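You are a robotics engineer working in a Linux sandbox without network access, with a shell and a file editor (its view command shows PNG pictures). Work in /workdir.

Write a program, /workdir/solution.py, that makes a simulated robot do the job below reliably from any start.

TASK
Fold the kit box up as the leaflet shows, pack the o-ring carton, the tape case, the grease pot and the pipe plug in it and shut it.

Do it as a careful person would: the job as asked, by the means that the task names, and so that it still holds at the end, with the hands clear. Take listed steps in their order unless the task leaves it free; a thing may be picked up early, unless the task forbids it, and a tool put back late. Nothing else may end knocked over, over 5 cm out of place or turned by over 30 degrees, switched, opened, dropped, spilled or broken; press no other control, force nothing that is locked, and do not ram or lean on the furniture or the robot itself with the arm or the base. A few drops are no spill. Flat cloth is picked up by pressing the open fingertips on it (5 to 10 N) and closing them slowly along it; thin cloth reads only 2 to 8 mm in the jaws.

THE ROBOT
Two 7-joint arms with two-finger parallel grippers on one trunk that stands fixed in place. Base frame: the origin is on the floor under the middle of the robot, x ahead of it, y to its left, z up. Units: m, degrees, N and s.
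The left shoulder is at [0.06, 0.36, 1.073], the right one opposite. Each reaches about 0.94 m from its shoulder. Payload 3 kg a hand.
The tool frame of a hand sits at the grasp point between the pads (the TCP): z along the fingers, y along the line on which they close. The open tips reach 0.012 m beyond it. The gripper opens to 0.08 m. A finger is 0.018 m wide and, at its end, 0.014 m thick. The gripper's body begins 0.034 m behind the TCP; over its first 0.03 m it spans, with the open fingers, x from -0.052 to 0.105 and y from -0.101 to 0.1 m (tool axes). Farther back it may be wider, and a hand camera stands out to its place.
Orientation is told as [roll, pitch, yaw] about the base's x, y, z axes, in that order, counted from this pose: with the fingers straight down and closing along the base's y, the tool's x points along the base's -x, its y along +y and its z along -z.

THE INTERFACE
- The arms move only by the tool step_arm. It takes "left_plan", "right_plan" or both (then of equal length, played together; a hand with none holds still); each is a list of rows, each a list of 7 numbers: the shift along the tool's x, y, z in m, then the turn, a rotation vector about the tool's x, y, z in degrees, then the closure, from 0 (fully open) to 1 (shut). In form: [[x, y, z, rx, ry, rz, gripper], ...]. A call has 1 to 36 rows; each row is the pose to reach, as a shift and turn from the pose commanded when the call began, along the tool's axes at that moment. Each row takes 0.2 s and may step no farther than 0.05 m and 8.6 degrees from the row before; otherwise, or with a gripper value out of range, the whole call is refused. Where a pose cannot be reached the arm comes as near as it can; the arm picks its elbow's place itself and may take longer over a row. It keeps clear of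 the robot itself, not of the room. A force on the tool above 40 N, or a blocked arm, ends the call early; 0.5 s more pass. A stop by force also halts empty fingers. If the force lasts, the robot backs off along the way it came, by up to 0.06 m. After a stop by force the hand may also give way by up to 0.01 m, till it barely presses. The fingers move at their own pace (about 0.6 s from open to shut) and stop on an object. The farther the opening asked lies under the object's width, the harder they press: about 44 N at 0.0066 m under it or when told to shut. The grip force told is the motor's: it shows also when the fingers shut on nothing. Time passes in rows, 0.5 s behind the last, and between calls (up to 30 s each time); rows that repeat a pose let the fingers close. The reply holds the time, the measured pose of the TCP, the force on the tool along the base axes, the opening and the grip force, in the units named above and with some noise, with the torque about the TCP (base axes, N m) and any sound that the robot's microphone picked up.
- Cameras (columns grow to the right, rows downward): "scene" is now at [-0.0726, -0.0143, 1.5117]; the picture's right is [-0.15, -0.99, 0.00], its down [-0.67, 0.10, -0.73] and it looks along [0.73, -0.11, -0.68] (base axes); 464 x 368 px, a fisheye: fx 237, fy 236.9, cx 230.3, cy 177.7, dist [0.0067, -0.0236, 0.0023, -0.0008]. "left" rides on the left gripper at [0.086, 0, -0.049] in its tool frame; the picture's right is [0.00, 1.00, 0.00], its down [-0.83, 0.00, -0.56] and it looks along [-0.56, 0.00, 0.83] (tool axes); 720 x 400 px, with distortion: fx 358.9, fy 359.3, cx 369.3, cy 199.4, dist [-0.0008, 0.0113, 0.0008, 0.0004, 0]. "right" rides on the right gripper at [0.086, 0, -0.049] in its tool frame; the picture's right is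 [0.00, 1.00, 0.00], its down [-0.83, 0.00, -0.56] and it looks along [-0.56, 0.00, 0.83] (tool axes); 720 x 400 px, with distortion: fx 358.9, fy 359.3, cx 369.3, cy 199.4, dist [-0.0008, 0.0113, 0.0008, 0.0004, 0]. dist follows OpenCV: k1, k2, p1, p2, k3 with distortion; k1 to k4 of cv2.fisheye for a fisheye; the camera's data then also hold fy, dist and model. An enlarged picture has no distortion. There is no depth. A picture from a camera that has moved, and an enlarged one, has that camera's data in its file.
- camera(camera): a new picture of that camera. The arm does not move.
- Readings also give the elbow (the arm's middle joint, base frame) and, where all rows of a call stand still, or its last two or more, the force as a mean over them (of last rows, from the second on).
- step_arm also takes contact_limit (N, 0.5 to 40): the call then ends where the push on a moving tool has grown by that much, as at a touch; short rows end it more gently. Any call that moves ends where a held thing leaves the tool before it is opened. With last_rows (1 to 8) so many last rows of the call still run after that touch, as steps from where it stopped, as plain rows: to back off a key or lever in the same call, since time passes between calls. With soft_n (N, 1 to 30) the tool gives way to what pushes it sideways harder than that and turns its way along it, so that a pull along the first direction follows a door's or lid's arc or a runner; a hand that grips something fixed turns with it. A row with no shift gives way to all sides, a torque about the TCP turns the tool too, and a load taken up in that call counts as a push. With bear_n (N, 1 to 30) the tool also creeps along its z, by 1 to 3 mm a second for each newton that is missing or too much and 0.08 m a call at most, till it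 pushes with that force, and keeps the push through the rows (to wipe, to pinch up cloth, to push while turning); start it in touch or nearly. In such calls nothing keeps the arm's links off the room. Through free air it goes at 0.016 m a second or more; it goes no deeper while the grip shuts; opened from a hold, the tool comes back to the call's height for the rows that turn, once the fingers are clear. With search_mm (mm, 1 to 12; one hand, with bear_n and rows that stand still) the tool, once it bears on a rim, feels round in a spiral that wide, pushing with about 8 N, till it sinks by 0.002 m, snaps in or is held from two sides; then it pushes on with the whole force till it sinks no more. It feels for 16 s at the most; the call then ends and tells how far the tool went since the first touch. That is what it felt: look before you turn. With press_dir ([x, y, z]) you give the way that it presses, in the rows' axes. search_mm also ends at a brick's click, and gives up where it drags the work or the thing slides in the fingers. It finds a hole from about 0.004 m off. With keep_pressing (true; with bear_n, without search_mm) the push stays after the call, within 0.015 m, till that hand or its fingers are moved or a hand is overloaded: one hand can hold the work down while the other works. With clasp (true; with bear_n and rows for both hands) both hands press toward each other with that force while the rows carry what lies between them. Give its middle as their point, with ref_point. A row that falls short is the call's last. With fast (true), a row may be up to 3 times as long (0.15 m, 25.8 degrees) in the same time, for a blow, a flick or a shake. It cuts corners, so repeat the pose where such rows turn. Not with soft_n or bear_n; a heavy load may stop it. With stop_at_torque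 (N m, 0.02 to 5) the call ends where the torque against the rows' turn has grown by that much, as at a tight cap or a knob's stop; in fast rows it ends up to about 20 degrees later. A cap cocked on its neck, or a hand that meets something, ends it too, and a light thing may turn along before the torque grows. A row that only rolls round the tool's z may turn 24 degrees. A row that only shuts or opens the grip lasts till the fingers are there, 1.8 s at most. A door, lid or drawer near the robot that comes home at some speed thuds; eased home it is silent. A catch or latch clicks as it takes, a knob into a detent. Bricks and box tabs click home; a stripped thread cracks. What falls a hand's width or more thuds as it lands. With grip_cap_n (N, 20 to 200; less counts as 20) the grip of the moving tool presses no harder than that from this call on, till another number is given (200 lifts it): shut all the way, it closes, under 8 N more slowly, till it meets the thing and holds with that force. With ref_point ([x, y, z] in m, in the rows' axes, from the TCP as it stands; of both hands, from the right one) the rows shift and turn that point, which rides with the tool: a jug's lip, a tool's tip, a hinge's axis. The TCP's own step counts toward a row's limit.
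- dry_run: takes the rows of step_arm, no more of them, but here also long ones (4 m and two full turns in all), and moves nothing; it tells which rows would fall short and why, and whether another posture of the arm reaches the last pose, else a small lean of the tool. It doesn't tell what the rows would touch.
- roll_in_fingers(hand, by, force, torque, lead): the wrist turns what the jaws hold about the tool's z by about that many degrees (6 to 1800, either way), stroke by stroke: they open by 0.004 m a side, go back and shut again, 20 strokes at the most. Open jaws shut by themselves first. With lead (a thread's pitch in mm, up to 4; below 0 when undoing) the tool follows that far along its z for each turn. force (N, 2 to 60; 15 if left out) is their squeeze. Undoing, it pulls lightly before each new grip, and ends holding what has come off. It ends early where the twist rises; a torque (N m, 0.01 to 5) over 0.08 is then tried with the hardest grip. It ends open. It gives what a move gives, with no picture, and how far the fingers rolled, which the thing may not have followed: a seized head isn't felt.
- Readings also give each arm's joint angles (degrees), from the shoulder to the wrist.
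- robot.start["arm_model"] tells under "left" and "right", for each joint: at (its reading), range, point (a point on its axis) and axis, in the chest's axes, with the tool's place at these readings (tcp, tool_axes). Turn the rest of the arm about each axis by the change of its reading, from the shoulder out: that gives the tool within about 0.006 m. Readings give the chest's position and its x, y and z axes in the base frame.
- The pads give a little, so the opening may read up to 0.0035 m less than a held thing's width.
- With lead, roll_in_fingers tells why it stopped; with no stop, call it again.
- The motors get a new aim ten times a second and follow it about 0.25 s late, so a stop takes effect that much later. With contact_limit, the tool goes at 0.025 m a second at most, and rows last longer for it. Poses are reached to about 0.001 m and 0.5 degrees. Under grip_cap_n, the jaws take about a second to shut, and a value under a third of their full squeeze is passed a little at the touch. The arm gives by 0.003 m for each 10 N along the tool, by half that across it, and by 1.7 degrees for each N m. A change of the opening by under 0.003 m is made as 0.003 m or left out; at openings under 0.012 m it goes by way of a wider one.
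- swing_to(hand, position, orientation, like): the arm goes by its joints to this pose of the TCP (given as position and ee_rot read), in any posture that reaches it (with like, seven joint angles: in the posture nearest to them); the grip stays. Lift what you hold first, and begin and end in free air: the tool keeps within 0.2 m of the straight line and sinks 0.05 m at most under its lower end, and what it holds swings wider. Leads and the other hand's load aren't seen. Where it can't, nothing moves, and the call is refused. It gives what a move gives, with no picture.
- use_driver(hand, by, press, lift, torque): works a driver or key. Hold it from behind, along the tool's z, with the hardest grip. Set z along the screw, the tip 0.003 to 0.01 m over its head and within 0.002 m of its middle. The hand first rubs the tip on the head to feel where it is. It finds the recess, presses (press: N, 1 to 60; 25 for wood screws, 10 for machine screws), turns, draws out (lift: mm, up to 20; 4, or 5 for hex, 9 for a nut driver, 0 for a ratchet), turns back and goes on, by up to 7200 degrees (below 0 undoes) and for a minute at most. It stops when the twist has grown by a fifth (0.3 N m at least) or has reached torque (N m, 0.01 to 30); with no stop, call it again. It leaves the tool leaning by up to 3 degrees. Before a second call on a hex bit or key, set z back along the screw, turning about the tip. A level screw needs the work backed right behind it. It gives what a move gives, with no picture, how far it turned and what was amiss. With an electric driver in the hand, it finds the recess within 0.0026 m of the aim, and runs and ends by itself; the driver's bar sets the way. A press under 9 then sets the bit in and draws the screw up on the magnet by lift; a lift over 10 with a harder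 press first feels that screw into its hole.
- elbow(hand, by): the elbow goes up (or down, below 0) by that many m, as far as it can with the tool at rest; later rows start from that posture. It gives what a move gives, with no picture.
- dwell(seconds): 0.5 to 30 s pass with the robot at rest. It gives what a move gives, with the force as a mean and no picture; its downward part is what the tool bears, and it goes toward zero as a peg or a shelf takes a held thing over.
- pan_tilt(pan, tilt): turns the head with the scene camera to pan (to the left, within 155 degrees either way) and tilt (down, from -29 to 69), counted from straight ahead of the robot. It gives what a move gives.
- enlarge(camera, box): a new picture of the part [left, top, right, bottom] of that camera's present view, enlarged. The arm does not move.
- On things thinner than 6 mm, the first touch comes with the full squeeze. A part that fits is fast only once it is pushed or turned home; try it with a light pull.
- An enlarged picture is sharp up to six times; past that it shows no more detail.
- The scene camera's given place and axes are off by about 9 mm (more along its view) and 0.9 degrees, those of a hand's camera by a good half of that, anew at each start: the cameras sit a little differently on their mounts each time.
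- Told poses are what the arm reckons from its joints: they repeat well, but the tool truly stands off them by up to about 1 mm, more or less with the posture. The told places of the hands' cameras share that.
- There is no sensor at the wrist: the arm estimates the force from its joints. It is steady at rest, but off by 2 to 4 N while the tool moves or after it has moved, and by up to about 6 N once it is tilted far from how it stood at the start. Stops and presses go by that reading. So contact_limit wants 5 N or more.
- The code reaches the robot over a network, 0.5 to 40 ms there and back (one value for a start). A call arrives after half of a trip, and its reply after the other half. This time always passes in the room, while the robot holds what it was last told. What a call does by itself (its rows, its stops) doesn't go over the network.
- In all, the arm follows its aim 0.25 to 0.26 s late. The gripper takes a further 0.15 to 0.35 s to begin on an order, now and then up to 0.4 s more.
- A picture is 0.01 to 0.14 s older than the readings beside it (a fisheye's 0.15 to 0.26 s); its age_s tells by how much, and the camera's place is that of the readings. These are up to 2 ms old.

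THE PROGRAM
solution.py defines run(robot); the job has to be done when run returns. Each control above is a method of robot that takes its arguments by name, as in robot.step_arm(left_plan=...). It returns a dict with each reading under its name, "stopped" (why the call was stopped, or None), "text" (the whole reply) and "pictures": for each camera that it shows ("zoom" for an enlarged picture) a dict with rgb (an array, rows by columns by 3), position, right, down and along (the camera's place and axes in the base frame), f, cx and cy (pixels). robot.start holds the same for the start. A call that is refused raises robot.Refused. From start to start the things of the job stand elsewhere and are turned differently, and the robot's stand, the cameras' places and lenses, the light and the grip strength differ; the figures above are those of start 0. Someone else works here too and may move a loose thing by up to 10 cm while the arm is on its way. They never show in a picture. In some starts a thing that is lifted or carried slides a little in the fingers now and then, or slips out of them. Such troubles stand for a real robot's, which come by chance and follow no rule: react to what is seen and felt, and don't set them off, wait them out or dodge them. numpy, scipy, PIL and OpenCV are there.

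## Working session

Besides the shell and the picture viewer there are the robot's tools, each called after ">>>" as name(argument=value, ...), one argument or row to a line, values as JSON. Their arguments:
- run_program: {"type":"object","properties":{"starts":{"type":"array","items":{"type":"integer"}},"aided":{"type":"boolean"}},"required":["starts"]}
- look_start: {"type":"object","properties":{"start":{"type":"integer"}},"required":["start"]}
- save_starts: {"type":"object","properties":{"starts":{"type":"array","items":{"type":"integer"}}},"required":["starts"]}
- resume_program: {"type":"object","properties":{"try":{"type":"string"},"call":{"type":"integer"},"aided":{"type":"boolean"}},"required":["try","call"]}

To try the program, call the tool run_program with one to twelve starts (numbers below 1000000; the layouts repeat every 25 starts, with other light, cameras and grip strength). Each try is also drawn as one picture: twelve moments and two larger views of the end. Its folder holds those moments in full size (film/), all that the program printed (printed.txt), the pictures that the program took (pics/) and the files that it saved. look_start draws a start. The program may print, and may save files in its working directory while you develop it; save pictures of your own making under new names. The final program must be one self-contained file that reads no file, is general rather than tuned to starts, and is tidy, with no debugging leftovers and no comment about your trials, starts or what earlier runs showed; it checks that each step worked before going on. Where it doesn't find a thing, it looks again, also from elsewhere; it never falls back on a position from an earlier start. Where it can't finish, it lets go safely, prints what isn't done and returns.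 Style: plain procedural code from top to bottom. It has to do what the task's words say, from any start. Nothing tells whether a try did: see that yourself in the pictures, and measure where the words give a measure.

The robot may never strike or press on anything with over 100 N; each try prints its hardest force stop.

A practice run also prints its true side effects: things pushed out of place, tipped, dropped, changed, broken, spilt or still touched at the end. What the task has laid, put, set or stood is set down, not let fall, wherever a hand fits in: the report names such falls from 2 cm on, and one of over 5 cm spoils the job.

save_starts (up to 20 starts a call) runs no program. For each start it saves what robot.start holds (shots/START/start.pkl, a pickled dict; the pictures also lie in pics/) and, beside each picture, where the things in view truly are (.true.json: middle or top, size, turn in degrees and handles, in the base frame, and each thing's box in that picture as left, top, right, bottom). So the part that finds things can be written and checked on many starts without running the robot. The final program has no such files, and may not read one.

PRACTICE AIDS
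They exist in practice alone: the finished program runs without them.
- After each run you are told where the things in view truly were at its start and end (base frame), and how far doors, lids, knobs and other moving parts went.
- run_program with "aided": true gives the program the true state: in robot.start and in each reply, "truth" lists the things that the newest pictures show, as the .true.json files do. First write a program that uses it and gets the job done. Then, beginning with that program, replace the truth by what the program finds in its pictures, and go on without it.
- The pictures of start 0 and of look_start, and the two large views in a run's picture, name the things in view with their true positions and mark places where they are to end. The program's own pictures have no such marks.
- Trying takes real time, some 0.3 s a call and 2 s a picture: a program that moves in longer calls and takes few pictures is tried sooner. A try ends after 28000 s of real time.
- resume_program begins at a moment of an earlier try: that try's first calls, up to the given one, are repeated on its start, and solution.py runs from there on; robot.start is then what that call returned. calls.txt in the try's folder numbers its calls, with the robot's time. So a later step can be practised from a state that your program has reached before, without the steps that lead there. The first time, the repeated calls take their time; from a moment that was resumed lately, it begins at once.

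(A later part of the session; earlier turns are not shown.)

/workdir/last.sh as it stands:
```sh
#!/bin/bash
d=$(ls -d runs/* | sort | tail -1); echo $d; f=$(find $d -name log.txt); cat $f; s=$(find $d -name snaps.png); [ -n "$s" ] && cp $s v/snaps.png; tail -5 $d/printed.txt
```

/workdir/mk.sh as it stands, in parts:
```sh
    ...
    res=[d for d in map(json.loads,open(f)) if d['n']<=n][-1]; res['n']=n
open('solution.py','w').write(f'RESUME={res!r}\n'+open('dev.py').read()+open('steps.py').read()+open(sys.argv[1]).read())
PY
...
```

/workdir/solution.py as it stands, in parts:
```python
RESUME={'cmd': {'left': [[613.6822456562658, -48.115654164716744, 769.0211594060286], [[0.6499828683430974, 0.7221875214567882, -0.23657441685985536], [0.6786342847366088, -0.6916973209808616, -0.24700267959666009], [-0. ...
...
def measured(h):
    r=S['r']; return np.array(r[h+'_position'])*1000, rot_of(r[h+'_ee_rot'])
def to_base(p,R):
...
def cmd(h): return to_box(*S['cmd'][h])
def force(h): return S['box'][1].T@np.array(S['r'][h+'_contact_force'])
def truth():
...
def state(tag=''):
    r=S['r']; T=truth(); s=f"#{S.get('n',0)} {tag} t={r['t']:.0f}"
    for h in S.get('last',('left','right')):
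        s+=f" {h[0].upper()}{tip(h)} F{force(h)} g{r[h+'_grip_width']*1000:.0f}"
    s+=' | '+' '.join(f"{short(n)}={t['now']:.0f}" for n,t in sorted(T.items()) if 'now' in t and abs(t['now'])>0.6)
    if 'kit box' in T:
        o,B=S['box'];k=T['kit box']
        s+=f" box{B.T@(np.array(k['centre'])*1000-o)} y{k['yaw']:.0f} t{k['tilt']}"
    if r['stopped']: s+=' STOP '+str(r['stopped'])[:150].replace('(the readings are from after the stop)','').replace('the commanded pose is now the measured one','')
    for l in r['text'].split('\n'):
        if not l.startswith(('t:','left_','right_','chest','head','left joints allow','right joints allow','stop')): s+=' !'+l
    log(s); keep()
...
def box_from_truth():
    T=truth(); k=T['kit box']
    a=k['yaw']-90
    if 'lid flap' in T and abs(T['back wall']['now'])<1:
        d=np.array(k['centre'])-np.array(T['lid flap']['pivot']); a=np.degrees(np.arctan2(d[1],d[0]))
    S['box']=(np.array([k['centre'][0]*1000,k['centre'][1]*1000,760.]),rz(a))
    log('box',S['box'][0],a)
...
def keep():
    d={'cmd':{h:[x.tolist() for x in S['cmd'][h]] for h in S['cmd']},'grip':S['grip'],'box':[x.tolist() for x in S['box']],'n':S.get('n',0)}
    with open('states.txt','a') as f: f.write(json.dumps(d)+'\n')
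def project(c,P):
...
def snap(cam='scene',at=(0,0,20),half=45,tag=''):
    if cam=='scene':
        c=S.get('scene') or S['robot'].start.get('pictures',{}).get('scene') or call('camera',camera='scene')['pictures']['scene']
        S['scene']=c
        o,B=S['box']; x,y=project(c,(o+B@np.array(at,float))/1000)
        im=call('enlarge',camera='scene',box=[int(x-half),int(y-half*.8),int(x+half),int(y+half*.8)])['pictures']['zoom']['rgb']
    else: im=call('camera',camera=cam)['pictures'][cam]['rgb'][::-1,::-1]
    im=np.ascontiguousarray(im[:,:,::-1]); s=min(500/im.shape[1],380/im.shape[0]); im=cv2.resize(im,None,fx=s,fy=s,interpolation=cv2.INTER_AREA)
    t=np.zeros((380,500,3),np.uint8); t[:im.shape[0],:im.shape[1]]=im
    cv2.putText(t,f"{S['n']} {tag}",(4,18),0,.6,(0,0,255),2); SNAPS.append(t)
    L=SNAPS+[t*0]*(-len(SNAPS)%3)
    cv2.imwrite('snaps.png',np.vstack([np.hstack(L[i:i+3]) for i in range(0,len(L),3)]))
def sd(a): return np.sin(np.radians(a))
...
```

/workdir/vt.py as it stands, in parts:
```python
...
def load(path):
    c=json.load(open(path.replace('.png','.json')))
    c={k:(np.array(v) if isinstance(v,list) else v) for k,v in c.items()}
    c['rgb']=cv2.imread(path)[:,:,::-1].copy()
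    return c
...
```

>>> resume_program(
  try="013_start15",
  call=42,
  aided=true,
)

```text
start 15: the program ran to its end; ended at 510 s after 29 calls; force stops 0; side effects: kit box is still touched; picture: runs/014_start15/film.png
truly, at the start (base frame, m): kit box middle [0.621, -0.054, 0.761], turned 53.0 degrees; o-ring carton middle [0.851, -0.284, 0.775], turned -46.0 degrees; kit box inside top [0.62, -0.053, 0.763], turned 53.0 degrees; tape case middle [0.915, -0.352, 0.774], turned -46.0 degrees; grease pot middle [0.791, -0.343, 0.775], turned -46.0 degrees; pipe plug middle [0.856, -0.41, 0.775], turned -31.0 degrees; kit box back wall middle [0.54, 0.006, 0.761], turned to 0.0 degrees (shut 90.0, open 0.0); kit box right side middle [0.687, 0.035, 0.761], turned to -0.0 degrees (shut 90.0, open 0.0); kit box right back ear middle [0.606, 0.095, 0.761], turned to -0.0 degrees (shut 90.0, open 0.0); outlet tailpiece middle [0.753, 0.084, 0.791], turned -159.0 degrees; outlet union nut middle [0.746, 0.101, 0.791], turned 21.0 degrees; clear check valve middle [0.724, 0.158, 0.791], turned 21.0 degrees; kit box front wall middle [0.702, -0.114, 0.761], turned to 0.0 degrees (shut 90.0, open 0.0); kit box lid middle [0.463, 0.063, 0.761], turned to -0.0 degrees (shut 90.0, open 0.0); kit box right lid wing middle [0.521, 0.145, 0.761], turned to 0.0 degrees (shut 90.0, open 0.0); kit box right front ear middle [0.769, -0.026, 0.761], turned to 0.0 degrees (shut 90.0, open 0.0)
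truly, at the end (base frame, m): kit box middle [0.576, -0.091, 0.761], turned 46.0 degrees; kit box inside top [0.575, -0.09, 0.763], turned 46.0 degrees; kit box left side middle [0.511, -0.158, 0.785], turned to 74.8 degrees (shut 90.0, open 0.0); kit box right side middle [0.652, -0.012, 0.765], turned to 7.7 degrees (shut 90.0, open 0.0); kit box left back ear middle [0.439, -0.089, 0.785], turned to 0.0 degrees (shut 90.0, open 0.0); kit box right back ear middle [0.58, 0.058, 0.765], turned to 0.1 degrees (shut 90.0, open 0.0); kit box left front ear middle [0.585, -0.229, 0.785], turned to -0.1 degrees (shut 90.0, open 0.0); kit box front wall middle [0.648, -0.161, 0.762], turned to 0.5 degrees (shut 90.0, open 0.0); kit box back wall middle [0.503, -0.021, 0.761], turned to 0.0 degrees (shut 90.0, open 0.0); kit box wall top middle [0.668, -0.18, 0.762], turned to -0.0 degrees (shut 90.0, open 0.0); kit box inner wall middle [0.688, -0.199, 0.762], turned to -0.0 degrees (shut 90.0, open 0.0); kit box right lid wing middle [0.502, 0.119, 0.762], turned to 0.7 degrees (shut 90.0, open 0.0); kit box lid middle [0.434, 0.045, 0.762], turned to -0.0 degrees (shut 90.0, open 0.0); kit box left lid wing middle [0.363, -0.025, 0.762], turned to 0.0 degrees (shut 90.0, open 0.0); clear check valve middle [0.724, 0.158, 0.791], turned 21.0 degrees; inlet union nut middle [0.702, 0.215, 0.791], turned -159.0 degrees
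truly, parts that move: kit box back wall turns from 90 (shut) to 0 (open) degrees: 0 at the start, 0 to 2.3 on the way, 0 at the end; kit box right side turns from 90 (shut) to 0 (open) degrees: -0 at the start, -0 to 7.7 on the way, 7.7 at the end; kit box right back ear turns from 90 (shut) to 0 (open) degrees: -0 at the start, -0 to 0.1 on the way, 0.1 at the end; kit box front wall turns from 90 (shut) to 0 (open) degrees: 0 at the start, 0 to 1.3 on the way, 0.5 at the end; kit box lid turns from 90 (shut) to 0 (open) degrees: -0 at the start, -0 to 0.3 on the way, -0 at the end; kit box right lid wing turns from 90 (shut) to 0 (open) degrees: 0 at the start, 0 to 0.8 on the way, 0.7 at the end; kit box right front ear turns from 90 (shut) to 0 (open) degrees: 0 at the start, 0 to 0 on the way, 0 at the end; kit box left side turns from 90 (shut) to 0 (open) degrees: 23.2 at the start, 23.2 to 126.3 on the way, 74.8 at the end
```

```bash
cd /workdir; ./last.sh; cat runs/014*/calls.txt | tail -5
```

```text
runs/014_start15
#43 to 125 t=123 R[  0.1 -78.1  30.5] F[-1.4 -3.3  0.2] g80 | LS=124 RLW=1 RS=8 box[ 0.7 -0.7  1. ] y46 t0
waited 0 real 0.0
#44 back t=126 R[  -0.1 -137.4   34.3] F[-2.2  1.2 -1.1] g80 | LS=64 RLW=1 RS=8 box[ 0.7 -0.7  1. ] y46 t0
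#45 after 10 t=136 R[  -0.1 -137.4   34.3] F[-2.2  1.2 -1.1] g80 | LS=64 RLW=1 RS=8 box[ 1.4 -1.4  1. ] y46 t0
#46 to 125 t=140 R[  0.2 -78.8  30.1] F[ 1.5 -3.4 -0.3] g80 | LS=124 RLW=1 RS=8 box[ 1.4 -1.4  1. ] y46 t0
waited 5 real 13.8
#48 back t=148 R[  -0.  -136.8   34.6] F[-1.7  0.7 -1.6] g80 | LS=73 RLW=1 RS=8 box[ 1.4 -1.4  1. ] y46 t0
#49 after 10 t=158 R[   0.  -136.7   34.6] F[-1.7  0.6 -1.4] g80 | LS=73 RLW=1 RS=8 box[ 0.7 -2.1  1. ] y46 t0
#50 to 125 t=162 R[  0.1 -78.5  30.1] F[ 0.  -3.5  1.6] g80 | LS=126 RLW=1 RS=8 box[ 0.7 -2.1  1. ] y46 t0
waited 10 real 18.5
#52 back t=175 R[   0.2 -137.    34.8] F[-1.1 -0.3 -1. ] g80 | LS=74 RLW=1 RS=8 box[ 0.7 -2.1  1. ] y46 t0
#53 after 10 t=186 R[   0.2 -137.    34.7] F[-1.1 -0.3 -0.9] g80 | LS=74 RLW=1 RS=8 box[ 0.7 -2.1  1. ] y46 t0
#54 to 125 t=189 R[ -0.3 -78.1  29.9] F[ 0.2 -2.7  1.5] g80 | LS=126 RLW=1 RS=8 box[ 0.7 -2.1  1. ] y46 t0
waited 30 real 52.0
#56 back t=222 R[  -0.2 -137.    34.9] F[-1.4 -0.6 -0.9] g80 | LS=75 RLW=1 RS=8 box[ 0.7 -2.1  1. ] y46 t0
#57 after 10 t=233 R[  -0.2 -136.9   35. ] F[-1.5 -0.5 -0.9] g80 | LS=75 RLW=1 RS=8 box[ 0.7 -2.1  1. ] y46 t0
#58 to 125 t=236 R[  0.  -78.4  29.9] F[ 0.9 -3.4  0.9] g80 | LS=126 RLW=1 RS=8 box[ 0.7 -2.1  1. ] y46 t0
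waited 60 real 98.2
#61 back t=300 R[  -0.3 -136.5   34.8] F[ 0.8 -0.4  0.6] g80 | LS=75 RLW=1 RS=8 box[ 0.7 -2.1  1. ] y46 t0
#62 after 10 t=311 R[  -0.2 -136.5   34.8] F[ 0.8 -0.5  0.6] g80 | LS=75 RLW=1 RS=8 box[ 0.7 -2.1  1. ] y46 t0
#63 to 125 t=314 R[  0.1 -78.6  29.6] F[-0.2 -3.7  1.9] g80 | LS=126 RLW=1 RS=8 box[ 0.7 -2.1  1. ] y46 t0
waited 120 real 232.4
#68 back t=439 R[  -0.3 -137.    34.3] F[-0.7  0.4 -0.3] g80 | LS=75 RLW=1 RS=8 box[ 0.7 -2.1  1. ] y46 t0
#69 after 10 t=450 R[  -0.3 -137.    34.2] F[-0.8  0.4 -0.3] g80 | LS=75 RLW=1 RS=8 box[ 0.7 -2.1  1. ] y46 t0
#70 after 40 t=480 R[  -0.3 -137.    34.3] F[-0.8  0.4 -0.1] g80 | LS=75 RLW=1 RS=8 box[ 0.7 -2.1  1. ] y46 t0
#71 after 70 t=510 R[  -0.3 -137.    34.2] F[-0.8  0.3  0. ] g80 | LS=75 RLW=1 RS=8 box[ 0.7 -2.1  1. ] y46 t0
67 436.2 s dwell
68 439.0 s step_arm
69 449.5 s dwell
70 480.0 s dwell
71 510.5 s dwell
```

```bash
cd /workdir
cat > core.py <<'EOF'
import numpy as np
import cv2
from scipy.spatial.transform import Rotation

TABLE = 760.0
HANDS = ("left", "right")
DOWN = np.diag([-1.0, 1.0, -1.0])
S = {"aim": {}, "queue": {"left": [], "right": []}, "frame": np.zeros(3)}


class Trouble(Exception):
    """A step did not work."""


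def sin(a):
    return np.sin(np.radians(a))


def cos(a):
    return np.cos(np.radians(a))


def turned(xy, a):
    xy = np.asarray(xy, float)
    return xy @ np.array([[cos(a), sin(a)], [-sin(a), cos(a)]])


def pose(uv, w, yaw, lean=(0, 0), gap=80):
    """Fingertip place, turn about the upright, lean of the hand's body, opening."""
    return np.array([uv[0], uv[1], w, yaw, lean[0], lean[1], gap], float)


def to_base(p):
    x, y, a = S["frame"]
    return pose(turned(p[:2], a) + (x, y), p[2], p[3] + a, turned(p[4:6], a), p[6])


def to_frame(p):
    x, y, a = S["frame"]
    return pose(turned(p[:2] - (x, y), -a), p[2], p[3] - a, turned(p[4:6], -a), p[6])


def tool(p):
    """TCP (m) and tool axes of a pose in the base frame."""
    lean = Rotation.from_rotvec([-p[5], p[4], 0], degrees=True)
    axes = (lean * Rotation.from_euler("z", p[3], degrees=True)).as_matrix() @ DOWN
    return (p[:3] + (0, 0, TABLE) - 12 * axes[:, 2]) / 1000, axes


def measured(hand, near_yaw):
    reply = S["reply"]
    turn = Rotation.from_euler("xyz", reply[hand + "_ee_rot"], degrees=True)
    up = turn.apply([0, 0, 1])
    lean = up[:2] * np.degrees(np.arccos(min(up[2], 1))) / max(np.hypot(*up[:2]), 1e-9)
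    flat = Rotation.from_rotvec([lean[1], -lean[0], 0], degrees=True) * turn
    yaw = near_yaw + (flat.as_euler("zyx", degrees=True)[0] - near_yaw + 180) % 360 - 180
    tip = np.array(reply[hand + "_position"]) * 1000 - 12 * up
    return pose(tip, tip[2] - TABLE, yaw, lean, reply[hand + "_grip_width"] * 1000)


def at(hand):
    """The last pose planned for a hand, in the working frame."""
    return to_frame((S["queue"][hand] or [S["aim"][hand]])[-1])


def to(hand, goal, step=40, turn=8.3):
    """Plan a straight move in rows of at most step mm and turn degrees."""
    start = at(hand)
    d = goal - start
    n = max(np.linalg.norm(d[:3]) / step, np.linalg.norm(d[3:6]) / turn, 1)
    n = int(np.ceil(n - 1e-6))
    for k in range(1, n + 1):
        row = start + d * k / n
        row[6] = goal[6]
        S["queue"][hand].append(to_base(row))


def shift(hand, uv=(0, 0), w=None, gap=None, step=40):
    p = at(hand)
    p[:2] += uv
    p[2] = p[2] if w is None else w
    p[6] = p[6] if gap is None else gap
    to(hand, p, step)


def stay(hand, rows=1):
    S["queue"][hand] += [to_base(at(hand))] * rows


def sync():
    rows = max(len(q) for q in S["queue"].values())
    for hand in HANDS:
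        stay(hand, rows - len(S["queue"][hand]))


def play(**options):
    """Run the planned rows; tells whether they all ran."""
    hands = [h for h in HANDS if S["queue"][h]]
    sync()
    queue, S["queue"] = S["queue"], {h: [] for h in HANDS}
    while queue[HANDS[0]]:
        n = min(36, len(queue[HANDS[0]]))
        for hand in hands:
            while max(abs(p[3] - S["aim"][hand][3]) for p in queue[hand][:n]) > 160:
                n -= 1
        plans = {}
        for hand in hands:
            origin, axes = tool(S["aim"][hand])
            plans[hand + "_plan"] = []
            for p in queue[hand][:n]:
                tcp, goal = tool(p)
                turn = Rotation.from_matrix(axes.T @ goal).as_rotvec(degrees=True)
                row = [*(axes.T @ (tcp - origin)), *turn, np.clip(1 - p[6] / 80, 0, 1)]
                plans[hand + "_plan"].append([float(x) for x in row])
        reply = call("step_arm", **plans, **options)
        for hand in hands:
            S["aim"][hand] = queue[hand][n - 1]
        if reply["stopped"] or "out of reach" in reply["text"]:
            for hand in HANDS:
                S["aim"][hand] = np.append(measured(hand, S["aim"][hand][3])[:6], S["aim"][hand][6])
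            return False
        queue = {h: q[n:] for h, q in queue.items()}
    return True


EOF
cat > dbg.py <<'EOF'
import json, time
np.set_printoptions(precision=1,suppress=True,linewidth=200)
LOG=open('log.txt','w')
def log(*a): print(*a,file=LOG); LOG.flush()
def truth(): return {t['name'].replace('kit box ',''):t for t in S['reply'].get('truth',[])}
def ang(n): return S.setdefault('ang',{}).get(n,0)
def short(n): return ''.join(w[0] for w in n.split()).upper() if ' ' in n else n
def force(h): return np.append(turned(S['reply'][h+'_contact_force'][:2],-S['frame'][2]),S['reply'][h+'_contact_force'][2])
def call(name,**kw):
    r=getattr(S['robot'],name)(**kw); S['n']=S.get('n',0)+1
    if 't' in r: S['reply']=r
    elif 'truth' in r: S['reply']=dict(S['reply'],truth=r['truth'])
    for n,t in truth().items():
        if 'now' in t: S.setdefault('ang',{})[n]=t['now']
    if name=='step_arm':
        S['last']=[h for h in HANDS if h+'_plan' in kw]
        for l in r['text'].split('\n'):
            if not l.startswith(('t:','left_','right_','chest','head','left joints allow','right joints allow','stop')): log('   !',S['n'],l[:230])
        if r['stopped']: log('   STOP',S['n'],str(r['stopped'])[:200])
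    return r
def keep():
    d={'aim':{h:S['aim'][h].tolist() for h in HANDS},'frame':list(map(float,S['frame'])),'n':S.get('n',0),'ang':S.get('ang',{})}
    with open('states.txt','a') as f: f.write(json.dumps(d)+'\n')
def state(tag=''):
    r=S['reply']; T=truth(); s=f"#{S.get('n',0)} {tag} t={r['t']:.0f}"
    for h in S.get('last',HANDS):
        m=to_frame(measured(h,S['aim'][h][3])); s+=f" {h[0].upper()}{m[:3]} F{force(h).round(0)} g{m[6]:.1f}"
    s+=' | '+' '.join(f"{short(n)}={t['now']:.0f}" for n,t in sorted(T.items()) if 'now' in t and abs(t['now'])>1.5)
    if 'kit box' in T:
        k=T['kit box']; c=np.array(k['centre'])*1000
        s+=f" box{to_frame(pose(c,c[2]-760,0))[:3].round(0)} y{k['yaw']-90-S['frame'][2]:.0f} t{k['tilt']}"
    log(s); keep()
def go(tag='',**kw):
    ok=play(**kw); state(tag)
    if not ok: raise Trouble(tag)
def begin(robot):
    S['robot']=robot; S['reply']=robot.start
    for h in HANDS: S['aim'][h]=measured(h,0)
    if RESUME:
        S['n']=RESUME['n']
        if 'aim' in RESUME:
            S['aim']={h:np.array(v) for h,v in RESUME['aim'].items()}; S['frame']=np.array(RESUME['frame']); S['ang']=RESUME['ang']
        else:
            for h in HANDS:
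                p,R=map(np.array,RESUME['cmd'][h]); keepr=S['reply']
                S['reply']={h+'_position':p/1000,h+'_ee_rot':Rotation.from_matrix(R@DOWN).as_euler('xyz',degrees=True),h+'_grip_width':.08*(1-RESUME['grip'][h])}
                S['aim'][h]=measured(h,{'left':-90,'right':70}[h]); S['reply']=keepr
def locate():
    T=truth()
    if 'kit box' not in T: call('camera',camera='scene'); T=truth()
    k=T['kit box']; M=[(0,0)]; P=[k['centre'][:2]]
    ref={'back wall':(-76.5,0),'front wall':(76.5,0),'left side':(0,-86.5),'right side':(0,86.5)}
    if abs(T.get('back wall',{'now':9})['now'])<2: ref['lid']=(-124.5,0)
    if 'lid' in ref and abs(T.get('lid',{'now':9})['now'])<2: ref.update({'lid flap':(-267.4,0),'left lid wing':(-196.1,-82),'right lid wing':(-196.1,82)})
    for n,m in ref.items():
        if n in T: M.append(m); P.append(T[n]['pivot'][:2])
    M=np.array(M)@[1,1j]; P=np.array(P)@[1000,1000j]
    q=np.sum((P-P.mean())*np.conj(M-M.mean())); q/=abs(q); o=P.mean()-q*M.mean()
    S['frame']=np.array([o.real,o.imag,np.degrees(np.angle(q))])
    log('frame',S['frame'],len(M)); keep()
def dproject(c,P):
    P=np.asarray(P,float); d=P-c['position']
    x=d@c['right'];y=d@c['down'];z=d@c['along']; k=c['dist']
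    r=np.hypot(x,y); th=np.arctan2(r,z); t2=th*th
    td=th*(1+k[0]*t2+k[1]*t2**2+k[2]*t2**3+k[3]*t2**4)
    return c['f']*td*x/r+c['cx'],c['fy']*td*y/r+c['cy']
SNAPS=[]
def snap(cam='scene',where=(0,0,20),half=45,tag=''):
    if cam=='scene':
        c=S.get('scene') or S['robot'].start.get('pictures',{}).get('scene') or call('camera',camera='scene')['pictures']['scene']
        S['scene']=c
        x,y=dproject(c,(to_base(pose(where,where[2],0))[:3]+(0,0,760))/1000)
        im=call('enlarge',camera='scene',box=[int(x-half),int(y-half*.8),int(x+half),int(y+half*.8)])['pictures']['zoom']['rgb']
    else: im=call('camera',camera=cam)['pictures'][cam]['rgb'][::-1,::-1]
    im=np.ascontiguousarray(im[:,:,::-1]); s=min(500/im.shape[1],380/im.shape[0]); im=cv2.resize(im,None,fx=s,fy=s,interpolation=cv2.INTER_AREA)
    t=np.zeros((380,500,3),np.uint8); t[:im.shape[0],:im.shape[1]]=im
    cv2.putText(t,f"{S['n']} {tag}",(4,18),0,.6,(0,0,255),2); SNAPS.append(t)
    L=SNAPS+[t*0]*(-len(SNAPS)%3)
    cv2.imwrite('snaps.png',np.vstack([np.hstack(L[i:i+3]) for i in range(0,len(L),3)])); keep()
def need(name,lo,hi=200):
    if not lo<=ang(name)<=hi: raise Trouble(f'{name} {ang(name)}')
def run(robot):
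    begin(robot); t0=time.time()
    try: job()
    except Trouble as e:
        log('TROUBLE',e); S['queue']={h:[] for h in HANDS}; snap()
    log('real',round(time.time()-t0))

EOF
cat > fold.py <<'EOF'
def over(hand, goal, height=85):
    """Plan up, across and down to a little above the goal."""
    if at(hand)[2] < height - 1:
        shift(hand, w=height, step=35)
    above = goal.copy()
    above[2] = max(height, goal[2])
    to(hand, above, 45)


def press(hand, goal, newton):
    """Plan to come down on flat card and bear on it."""
    touch = 3 + 9 * sin(np.hypot(*goal[4:6]))
    p = goal.copy()
    p[2] = touch + 8
    to(hand, p, 35)
    p[2] = touch - newton / 2.4
    to(hand, p, 6)


def pry_pose(crease, out, yaw, x, w):
    """The open hand with the lower corner of its outer pad at x, w from the crease."""
    return pose(np.add(crease, np.multiply(out, x - 40)), w + 2.1, yaw, np.multiply(out, 3))


def pry(hand, crease, out, length, yaw, top=60):
    """Plan to raise a flat panel's edge off the table with the outer pad, in two strokes."""
    def corner(x, w, step=4):
        to(hand, pry_pose(crease, out, yaw, x, w), step)
    corner(length + 6, 10, 35)
    corner(length + 6, -0.8)
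    corner(length - 4.5, -0.5)
    stay(hand, 2)
    for a in np.linspace(5, 25, 5):
        corner((length - 4.5) * cos(a), 0.7 + (length - 4.5) * sin(a), 6)
    stay(hand)
    if DEBUG: go('pry1')
    corner(length + 6, 10, 10)
    corner(length + 6, -0.3, 6)
    if DEBUG: go('rest1')
    corner(length - 4, 0)
    stay(hand)
    for a in np.linspace(12, top, 8):
        squeeze = np.interp(a, [25, 55], [4, 1])
        corner(length * cos(a) - squeeze, length * (sin(a) - sin(6)) - np.interp(a, [30, 60], [0, 3]), 8)
    stay(hand, 2)
    if DEBUG: go('pry2')
    corner(length + 6, length * 0.6, 12)


def ramp_pose(crease, out, length, yaw, a, lowest, back=0):
    """A finger's narrow side behind a panel that stands at the angle a."""
    lean = np.interp(a, [55, 90], [35, 20])
    depth = np.interp(a, [0, 25, 55, 90], [8, 8, 13, length - 28 + 0.3 * (40 - length)])
    along = max(a, 90 - lean)
    x = length * cos(a) + 1.5 * sin(a) - depth * cos(along)
    w = 1.5 + length * sin(a) - 1.5 * cos(a) - depth * sin(along)
    w = max(w, lowest + 18 * sin(lean))
    return pose(np.add(crease, np.multiply(out, x + 9 * cos(lean) + back)), w - 9 * sin(lean), yaw,
                np.multiply(out, lean), 0)


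def fold_over(hand, crease, out, length, yaw, first, last, seconds, lowest):
    to(hand, ramp_pose(crease, out, length, yaw, first, lowest, 14), 30)
    to(hand, ramp_pose(crease, out, length, yaw, first, lowest), 7)
    for a in np.linspace(first, last, int((last - first) / 9) + 1)[1:]:
        to(hand, ramp_pose(crease, out, length, yaw, a, lowest))
        if DEBUG and 50 < a < 60: go('mid')
    stay(hand, int(seconds * 5))
    if DEBUG: go('folded')
    for a in np.linspace(last, 95, 4)[1:]:
        to(hand, ramp_pose(crease, out, length, yaw, a, lowest))
    shift(hand, np.multiply(out, 25), w=45, step=15)


def side_walls():
    crease, out = (-26, 86.5), (0, 1)
    hold = pose((26, -55), 0, 90, (0, -10), 60)
    over("right", hold)
    over("left", pry_pose(crease, out, 0, 54, 0))
    sync()
    press("right", hold, 22)
    go('hold')
    pry("left", crease, out, 47.8, 0)
    over("left", ramp_pose(crease, out, 47.8, 90, 20, 1, 14), 70)
    go('turned'); need('right side', 15)
    fold_over("left", crease, out, 47.8, 90, 20, 134, 3, 1)
    crease, out = (26, -86.5), (0, -1)
    hold = pose((-26, 25), 0, -90, (0, -2), 60)
    sync()
    over("right", ramp_pose(crease, out, 47.8, 90, 0, -30, 14))
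    shift("left", w=85)
    sync()
    over("left", hold)
    go('swap'); need('right side', 65)
    locate()
    press("left", hold, 20)
    sync()
    fold_over("right", crease, out, 47.8, 90, 0, 134, 3, -30)
    shift("right", w=85)
    go('off'); need('left side', 65)


def ear_pose(su, sv, a, back=0):
    along = np.array([su * cos(a), -sv * sin(a)])
    normal = np.array([su * sin(a), sv * cos(a)])
    reach = 1.5 + 9 * abs(normal[0]) + 14 * abs(normal[1]) + back
    return pose(np.array([73.2 * su, 90 * sv]) + 36 * along + reach * normal, 16, 180, gap=0)


def ears():
    hold = pose((-235, 0), 0, 0, (-15, 0))
    over("left", hold)
    over("right", ear_pose(1, -1, 0, 22))
    go('ears')
    locate()
    press("left", hold, 12)
    for su, sv in ((1, -1), (1, 1), (-1, 1), (-1, -1)):
        over("right", ear_pose(su, sv, 0, 22), 72)
        to("right", ear_pose(su, sv, 0, 22), 30)
        stay("right")
        for a in np.linspace(0, 180, 13):
            to("right", ear_pose(su, sv, a), 14)
        stay("right", 6)
        if DEBUG: go('ear')
        for a in (150, 120, 90):
            to("right", ear_pose(su, sv, a), 30)
        to("right", ear_pose(su, sv, 70), 30)
        shift("right", w=72, step=30)
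    go('ears done')


def chain_pose(x, w, lean, gap):
    """The hand across the front wall, the outer corner of its inner finger at x, w."""
    half = gap / 2 + 14
    return pose((x + half * cos(lean), -45), w - half * sin(lean), 90, (lean, 0), gap)


def pitched(angle, gap=0):
    arm = turned((41.5, 24), angle)
    return pose((arm[0] - 76.5, 86.5), arm[1], 0, (-10 - angle, 0), gap)


def front_wall():
    grip = pitched(0, 44)
    grip[1] += 4
    over("left", grip)
    over("right", chain_pose(190, 18, 15, 0))
    go('front')
    locate()
    to("left", grip, 25)
    to("right", chain_pose(190, 18, 15, 0), 25)
    stay("left")
    to("left", pitched(0))
    stay("left", 4)
    if DEBUG: go('pinched')
    to("left", pitched(8), turn=3)
    stay("left")
    go('pitched')
    def chain(a):
        lean = np.interp(a, [60, 90], [15, 0])
        along = max(a, 90 - lean)
        depth = np.interp(a, [20, 50, 90], [16, 14, 19])
        return chain_pose(76.5 + 103 * cos(a) + 1.5 * sin(a) - depth * cos(along),
                          1.5 + 103 * sin(a) - 1.5 * cos(a) - depth * sin(along), lean, 0)
    to("right", chain(21), 6)
    sync()
    to("left", pitched(0), turn=3)
    for a in (23, 25, 28):
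        to("right", chain(a))
    if DEBUG: go('level')
    for a in np.linspace(35, 90, 9):
        to("right", chain(a))
    if DEBUG: go('upright')
    for x, w, gap in ((62, 84, 0), (48, 78, 44), (36, 68, 44), (25, 57, 44)):
        to("right", chain_pose(x, w, 0, gap), 10)
    stay("right")
    if DEBUG: go('flat'); snap()
    to("right", chain_pose(24, 31, 0, 44), 6)
    if DEBUG: go('straddle')
    shift("left", gap=44)
    stay("left", 2)
    sync()
    to("right", pose((72.7, -45), 20, 90, gap=0), 5)
    stay("right", 8)
    go('shut')
    shift("right", gap=40)
    stay("right", 3)
    shift("right", w=85)
    shift("left", w=85)
    go('front done')

EOF
cat > mk2.sh <<'EOF'
#!/bin/bash
# mk2.sh file [run call]
python3 - "$@" <<'PY'
import sys,json,glob
res=None
if len(sys.argv)>2:
    f=glob.glob(f'runs/{sys.argv[2]}*/**/states.txt',recursive=True)[0]; n=int(sys.argv[3])
    res=[d for d in map(json.loads,open(f)) if d['n']<=n][-1]; res['n']=n
open('solution.py','w').write(f'RESUME={res!r}\n'+''.join(open(f).read() for f in ('core.py','dbg.py','fold.py',sys.argv[1])))
PY
python3 -m py_compile solution.py
EOF
chmod +x mk2.sh
cat > e1.py <<'EOF'
DEBUG=True
def job():
    locate(); log(at('left'),at('right'))
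    side_walls()
    ears(); snap()
    front_wall(); snap()
EOF
cat > fake.py <<'EOF'
# offline check of row limits and durations
import numpy as np, importlib.util, sys, os
from scipy.spatial.transform import Rotation as Rot
os.makedirs('/tmp/fk',exist_ok=True); src=open('solution.py').read(); os.chdir('/tmp/fk')
G={}; exec(src,G)
class R:
    t=0
    def __init__(s):
        s.start=s.rep()
    def rep(s):
        d={'t':s.t,'stopped':None,'text':'t:'}
        for h in('left','right'): d.update({h+'_position':[.4,0,1],h+'_ee_rot':[0,0,0],h+'_grip_width':.08,h+'_contact_force':[0,0,0]})
        return d
    def step_arm(s,**k):
        for h in('left_plan','right_plan'):
            if h in k:
                P=np.array([[0]*7]+k[h]); assert len(P)<=37
                d=np.linalg.norm(np.diff(P[:,:3],axis=0),axis=1).max(); r=Rot.from_rotvec(P[:,3:6],degrees=True); a=np.degrees((r[:-1].inv()*r[1:]).magnitude()).max()
                if d>.0499 or a>8.59: print('BAD ROW',h,d,a,s.t)
                n=len(P)-1
        s.t+=n*.2+.5; return s.rep()
    def dwell(s,seconds): s.t+=seconds; return s.rep()
for n in('locate','snap','need'): G[n]=lambda *a,**k:None
if G['RESUME'] and 'box' in G['RESUME']: G['S']['frame']=np.array([577,-89,-44.])
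r=R(); G['run'](r); print('sim time',r.t); print([l for l in open('log.txt') if 'TROUBLE' in l])
EOF
./mk2.sh e1.py 012 10 && python3 fake.py
```

```text
sim time 94.5
[]
```

>>> resume_program(
  try="012_start15",
  call=10,
  aided=true,
)

```text
start 15: the program ran to its end; ended at 62 s after 15 calls; force stops 0; side effects: none; picture: runs/015_start15/film.png
truly, at the start (base frame, m): kit box middle [0.621, -0.054, 0.761], turned 53.0 degrees; o-ring carton middle [0.851, -0.284, 0.775], turned -46.0 degrees; kit box inside top [0.62, -0.053, 0.763], turned 53.0 degrees; tape case middle [0.915, -0.352, 0.774], turned -46.0 degrees; grease pot middle [0.791, -0.343, 0.775], turned -46.0 degrees; pipe plug middle [0.856, -0.41, 0.775], turned -31.0 degrees; kit box back wall middle [0.54, 0.006, 0.761], turned to 0.0 degrees (shut 90.0, open 0.0); kit box right side middle [0.687, 0.035, 0.761], turned to -0.0 degrees (shut 90.0, open 0.0); kit box right back ear middle [0.606, 0.095, 0.761], turned to -0.0 degrees (shut 90.0, open 0.0); outlet tailpiece middle [0.753, 0.084, 0.791], turned -159.0 degrees; outlet union nut middle [0.746, 0.101, 0.791], turned 21.0 degrees; clear check valve middle [0.724, 0.158, 0.791], turned 21.0 degrees; kit box front wall middle [0.702, -0.114, 0.761], turned to 0.0 degrees (shut 90.0, open 0.0); kit box lid middle [0.463, 0.063, 0.761], turned to -0.0 degrees (shut 90.0, open 0.0); kit box right lid wing middle [0.521, 0.145, 0.761], turned to 0.0 degrees (shut 90.0, open 0.0); kit box right front ear middle [0.769, -0.026, 0.761], turned to 0.0 degrees (shut 90.0, open 0.0)
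truly, at the end (base frame, m): kit box middle [0.575, -0.091, 0.762], turned 46.0 degrees; o-ring carton middle [0.851, -0.284, 0.775], turned -46.0 degrees; kit box inside top [0.574, -0.09, 0.763], turned 46.0 degrees; tape case middle [0.915, -0.352, 0.774], turned -46.0 degrees; grease pot middle [0.791, -0.343, 0.775], turned -46.0 degrees; pipe plug middle [0.856, -0.41, 0.775], turned -31.0 degrees; kit box left front ear middle [0.584, -0.23, 0.784], turned to 0.0 degrees (shut 90.0, open 0.0); kit box left side middle [0.509, -0.16, 0.784], turned to 69.1 degrees (shut 90.0, open 0.0); kit box back wall middle [0.502, -0.021, 0.762], turned to -0.0 degrees (shut 90.0, open 0.0); kit box right back ear middle [0.567, 0.046, 0.784], turned to 0.0 degrees (shut 90.0, open 0.0); kit box right side middle [0.64, -0.023, 0.785], turned to 72.3 degrees (shut 90.0, open 0.0); kit box left back ear middle [0.437, -0.09, 0.784], turned to 0.0 degrees (shut 90.0, open 0.0); kit box lid middle [0.433, 0.045, 0.762], turned to -0.0 degrees (shut 90.0, open 0.0); kit box front wall middle [0.648, -0.16, 0.762], turned to 0.3 degrees (shut 90.0, open 0.0); kit box wall top middle [0.668, -0.179, 0.762], turned to -0.0 degrees (shut 90.0, open 0.0); kit box right lid wing middle [0.5, 0.119, 0.762], turned to 0.0 degrees (shut 90.0, open 0.0)
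truly, parts that move: kit box back wall turns from 90 (shut) to 0 (open) degrees: 0 at the start, 0 to 0 on the way, -0 at the end; kit box right side turns from 90 (shut) to 0 (open) degrees: -0 at the start, -0 to 129.8 on the way, 72.3 at the end; kit box right back ear turns from 90 (shut) to 0 (open) degrees: -0 at the start, -0 to -0 on the way, 0 at the end; kit box front wall turns from 90 (shut) to 0 (open) degrees: 0 at the start, 0 to 0.3 on the way, 0.3 at the end; kit box lid turns from 90 (shut) to 0 (open) degrees: -0 at the start, -0 to -0 on the way, -0 at the end; kit box right lid wing turns from 90 (shut) to 0 (open) degrees: 0 at the start, 0 to 0 on the way, 0 at the end; kit box right front ear turns from 90 (shut) to 0 (open) degrees: 0 at the start, 0 to 0 on the way, 0 at the end; kit box lid flap turns from 90 (shut) to 0 (open) degrees: 0 at the start, 0 to 0 on the way, 0 at the end
```

```bash
cd /workdir; ./last.sh
```

```text
runs/015_start15
frame [572.9 -90.4 -43.9] 9
[-200.8   -0.7   20.    -1.1    0.     0.    40. ] [ 19.1  -4.8  20.  178.9   0.    0.   40. ]
#11 hold t=21 L[-26.  100.3  85.3] F[-0.  2.  1.] g80.1 R[ 26.7 -54.6   4.6] F[-5. -4. 20.] g59.9 |  box[ 0. -0.  1.] y-0 t0
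#12 pry1 t=25 L[-27.2  90.5  20.3] F[-2. 11. -1.] g80.1 | RS=22 box[ 0. -0.  2.] y-0 t0
#13 rest1 t=26 L[-26.5  99.7   2.8] F[0. 1. 2.] g79.8 | RS=5 box[ 0. -0.  1.] y-0 t0
#14 pry2 t=30 L[-25.6  72.1  38. ] F[-1.  8.  2.] g80.1 | RS=58 box[ 0. -0.  1.] y-0 t0
#15 turned t=34 L[-26.3 147.9  70.9] F[-2.  2.  1.] g0.0 | RS=26 box[1. 0. 1.] y-0 t0
#16 mid t=36 L[-26.1 115.3  25.5] F[-1.  7.  1.] g0.0 | RS=56 box[1. 0. 1.] y-0 t0
#17 folded t=41 L[-26.2  76.4  23.1] F[0. 6. 2.] g0.0 | RS=130 box[1. 0. 1.] y-0 t0
#19 swap t=49 L[-26.1  25.9  85.2] F[-0.  1. -1.] g60.5 R[  26.  -151.2   85.3] F[-3. -0. -2.] g0.0 | RS=72 box[ 0. -0.  2.] y-0 t0
frame [573.1 -90.9 -44.1] 6
#20 mid t=53 L[-24.   26.1   3. ] F[-2.  3. 15.] g60.5 R[  26.  -115.3   25.3] F[-1. -2. -5.] g0.0 | LS=53 RS=72 box[2. 2. 1.] y0 t0
#21 folded t=58 R[ 26.3 -77.3  23.7] F[-2. -4.  0.] g0.0 | LS=125 RS=72 box[2. 2. 1.] y0 t0
#22 off t=60 R[  26.  -120.5   85.9] F[-0.  1. -2.] g0.0 | LS=69 RS=72 box[2. 2. 1.] y0 t0
   ! 23 right hand out of reach, approached as far as the arm can: row 5 (row 5: joint 6, 7 at its end (1 is at the shoulder); short by 0.006 m and 6.0 degrees)
#23 ears t=62 L[-63.9  20.1  85.4] F[1. 2. 1.] g80.1 R[  54.6 -123.6   85.1] F[-1. -0. -1.] g0.0 | LS=69 RS=72 box[1. 1. 2.] y0 t0
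TROUBLE ears
real 82
```

View /workdir/runs/015_start15/film.png

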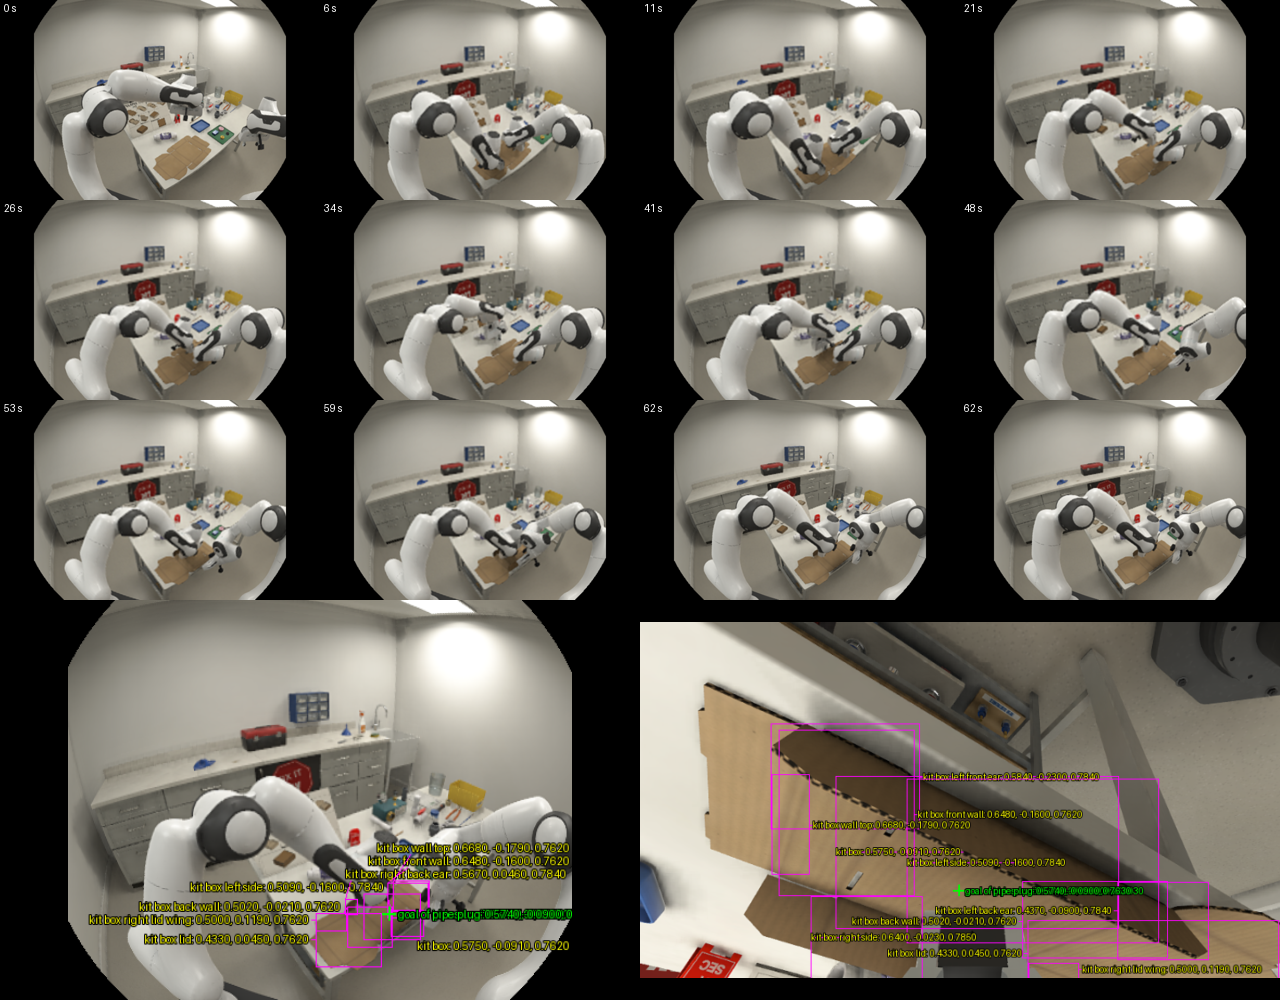

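```bash
cd /workdir && python3 -c "
import pickle
d=pickle.load(open('shots/15/start.pkl','rb'))
import pprint
pprint.pprint(d['arm_model'],width=200)
print([k for k in d])
"; cat runs/015*/calls.txt | tail -18
```

```text
{'left': {'at': [27.58, 18.18, 5.29, 93.75, -1.77, 68.18, 33.31],
          'axis': [[0.0, 0.0, -1.0], [0.463, 0.8864, 0.0], [-0.2765, 0.1444, -0.9501], [0.5386, 0.8421, -0.0288], [-0.7761, 0.5091, 0.3722], [0.5485, 0.8362, -0.0001], [0.0005, -0.0002, 1.0]],
          'point': [[0.06, 0.36, 0.0], [0.06, 0.36, 0.0], [0.1474, 0.3144, 0.3002], [0.213, 0.2715, 0.2746], [0.5381, 0.0613, 0.2082], [0.5381, 0.0613, 0.2082], [0.6117, 0.0131, 0.1012]],
          'range': [[-164.0, 164.0], [-99.0, 99.0], [-164.0, 164.0], [6.0, 174.0], [-164.0, 164.0], [-33.0, 179.0], [-209.0, 119.0]],
          'slides': [False, False, False, False, False, False, False],
          'tcp': [0.6116, 0.0131, 0.0012],
          'tool_axes': [[-1.0, -0.0008, 0.0005], [-0.0008, 1.0, 0.0002], [-0.0005, 0.0002, -1.0]]},
 'right': {'at': [-4.38, -30.71, 0.36, 150.75, 0.22, 59.96, -4.19],
           'axis': [[0.0, 0.0, 1.0], [0.0765, 0.9971, 0.0], [-0.5092, 0.039, 0.8598], [0.0711, 0.9975, -0.0032], [0.8634, -0.0631, -0.5006], [0.073, 0.9973, 0.0001], [0.0001, 0.0001, -1.0]],
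           'point': [[0.06, -0.36, 0.0], [0.06, -0.36, 0.0], [-0.1009, -0.3477, 0.2717], [-0.0301, -0.3526, 0.3138], [0.3426, -0.3795, 0.193], [0.3426, -0.3795, 0.193], [0.4304, -0.3859, 0.086]],
           'range': [[-164.0, 164.0], [-99.0, 99.0], [-164.0, 164.0], [6.0, 174.0], [-164.0, 164.0], [-33.0, 179.0], [-209.0, 119.0]],
           'slides': [False, False, False, False, False, False, False],
           'tcp': [0.4304, -0.3859, -0.014],
           'tool_axes': [[-1.0, -0.0001, -0.0001], [-0.0001, 1.0, 0.0001], [0.0001, 0.0001, -1.0]]}}
['stopped', 'text', 't', 'left_position', 'left_ee_rot', 'left_contact_force', 'left_moment', 'left_grip_width', 'left_finger_force', 'left_joint angles', 'left_elbow', 'right_position', 'right_ee_rot', 'right_contact_force', 'right_moment', 'right_grip_width', 'right_finger_force', 'right_joint angles', 'right_elbow', 'chest position', 'chest axes', 'head pan, tilt', 'pictures', 'arm_model']
8 15.2 s step_arm
9 16.3 s step_arm
10 16.3 s enlarge
11 21.0 s step_arm
12 24.9 s step_arm
13 26.2 s step_arm
14 29.6 s step_arm
15 33.5 s step_arm
16 35.8 s step_arm
17 41.0 s step_arm
18 48.2 s step_arm
19 49.3 s step_arm
20 53.4 s step_arm
21 58.5 s step_arm
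22 60.4 s step_arm
23 62.5 s step_arm
24 62.5 s camera
25 62.5 s enlarge
```

```bash
cd /workdir && cat > kin.py <<'EOF'
import numpy as np, pickle
from scipy.spatial.transform import Rotation as Rot
AM=pickle.load(open('/workdir/shots/15/start.pkl','rb'))['arm_model']
CH=np.array([0,0,1.073])
def fk(h,q):
    m=AM[h]; R=np.eye(3); t=np.zeros(3); P=[];A=[]
    for i in range(7):
        a=R@np.array(m['axis'][i]); a/=np.linalg.norm(a); p=R@np.array(m['point'][i])+t
        P.append(p+CH);A.append(a)
        Q=Rot.from_rotvec(a*np.radians(q[i]-m['at'][i])).as_matrix()
        R=Q@R; t=Q@(t-p)+p
    return R@np.array(m['tcp'])+t+CH, R@np.array(m['tool_axes']).T, np.array(P), np.array(A)
def ik(h,q,p,Rg,it=12,pull=0.0,q0=None):
    q=np.array(q,float); rng=np.array(AM[h]['range'])
    for _ in range(it):
        x,R,P,A=fk(h,q)
        e=np.r_[p-x,Rot.from_matrix(Rg@R.T).as_rotvec()*.3]
        J=np.r_[np.cross(A,x-P).T,A.T*.3]
        Ji=J.T@np.linalg.inv(J@J.T+1e-5*np.eye(6))
        dq=Ji@e
        if pull: dq+=(np.eye(7)-Ji@J)@np.radians(q0-q)*pull
        q=np.clip(q+np.degrees(dq)*min(1,.3/max(np.abs(dq).max(),1e-9)),rng[:,0],rng[:,1])
        if np.linalg.norm(e)<1e-4 and not pull: break
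    x,R,P,A=fk(h,q)
    return q,np.linalg.norm(p-x)*1000,np.degrees(Rot.from_matrix(Rg@R.T).magnitude())
def segs(h,q):
    x,R,P,A=fk(h,q); return [P[1],P[3],P[5],P[6],x-R[:,2]*.1]
def gap(ql,qr):
    def pts(s): return np.concatenate([np.linspace(s[i],s[i+1],12) for i in range(1,4)])
    a,b=pts(segs('left',ql)),pts(segs('right',qr))
    return np.linalg.norm(a[:,None]-b[None],axis=2).min()*1000
EOF
cat > t.py <<'EOF'
from kin import *
G={'RESUME':None}; exec(open('core.py').read()+open('fold.py').read(),G)
G['S']['frame']=np.array([573,-90,-44.])
np.set_printoptions(precision=0,suppress=True,linewidth=200)
def show(h,p,tag=''):
    q=np.array(AM[h]['at'],float); x,R,_,_=fk(h,q); b=G['to_base'](p); a=G['pose'](x*1000,x[2]*1000-772,0)
    for k in np.linspace(0,1,15)[1:]:
        c=a+(b-a)*k; c[4:6]=0
        q,e1,e2=ik(h,q,*G['tool'](c),pull=.1,q0=np.r_[q[:2],0,q[3:]],it=5)
    q0=q.copy()
    for k in np.linspace(0,1,8)[1:]:
        c=b.copy(); c[4:6]*=k; q,e1,e2=ik(h,q,*G['tool'](c))
    print(h,tag,p,'q',q,'err %.1f %.1f'%(e1,e2)); return q
P=G['pose']
for l in (0,10,20,35): show('right',P((26,-140),0,90,(0,-l)))
for l in (0,10,20): show('right',P((26,-77),24,90,(0,-l)))
for l in (0,10,20): show('right',P((-233,-130),0,90,(0,-l)))
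for l in (0,10,20): show('right',P((-233,-60),5,90,(0,-l)))
for l in (0,10,20): show('left',P((-315,0),5,0,(-l,0)))
for l in (0,15): show('left',P((-235,0),5,0,(-l,0)))
for l in (0,15): show('right',P((200,-45),15,90,(l,0)))
EOF
python3 t.py
```

```text
right  [  26. -140.    0.   90.    0.    0.   80.] q [ 15.  23.   3. 143.  -5.  14. -23.] err 0.0 0.0
right  [  26. -140.    0.   90.    0.  -10.   80.] q [  4.  24.  13. 148.  -1.  -0. -30.] err 0.0 0.0
right  [  26. -140.    0.   90.    0.  -20.   80.] q [-11.  28.  24. 152.  -3. -14. -34.] err 0.0 0.0
right  [  26. -140.    0.   90.    0.  -35.   80.] q [-25.  40.  31. 154. -13. -33. -38.] err 3.0 0.8
right  [ 26. -77.  24.  90.   0.   0.  80.] q [ 18.  25.   4. 133.  -4.  23. -21.] err 0.0 0.0
right  [ 26. -77.  24.  90.   0. -10.  80.] q [ 11.  24.  10. 139.   1.   8. -27.] err 0.0 0.0
right  [ 26. -77.  24.  90.   0. -20.  80.] q [ -3.  27.  23. 143.   4.  -6. -35.] err 0.0 0.0
right  [-233. -130.    0.   90.    0.    0.   80.] q [ 46.  20.   5. 149. -10.  11.  14.] err 0.0 0.0
right  [-233. -130.    0.   90.    0.  -10.   80.] q [ 57.  21.  -7. 155. -14.  -6.  20.] err 0.0 0.0
right  [-233. -130.    0.   90.    0.  -20.   80.] q [ 70.  26. -17. 158. -10. -24.  19.] err 0.0 0.0
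right  [-233.  -60.    5.   90.    0.    0.   80.] q [ 44.  25.   6. 137.  -9.  18.  12.] err 0.0 0.0
right  [-233.  -60.    5.   90.    0.  -10.   80.] q [ 50.  25.  -0. 143. -13.   2.  17.] err 0.0 0.0
right  [-233.  -60.    5.   90.    0.  -20.   80.] q [ 62.  28. -12. 147. -13. -15.  20.] err 0.0 0.0
left  [-315.    0.    5.    0.    0.    0.   80.] q [ 36.  15.   2. 160.  -4.   6.  -2.] err 0.0 0.0
left  [-315.    0.    5.    0.  -10.    0.   80.] q [ 36.  17.   1. 165.  -4. -11.  -3.] err 0.0 0.0
left  [-315.    0.    5.    0.  -20.    0.   80.] q [ 36.  23.   1. 168.  -5. -30.  -3.] err 0.0 0.0
left  [-235.    0.    5.    0.    0.    0.   80.] q [ 36.  21.   3. 146.  -4.  13.  -1.] err 0.0 0.0
left  [-235.    0.    5.    0.  -15.    0.   80.] q [ 37.  23.   2. 153.  -5. -11.  -1.] err 0.0 0.0
right  [200. -45.  15.  90.   0.   0.  80.] q [  6.  39.   3. 107.  -3.  34. -35.] err 0.0 0.0
right  [200. -45.  15.  90.  15.   0.  80.] q [ -3.  44.  10.  98.   6.  49. -45.] err 0.0 0.0
```

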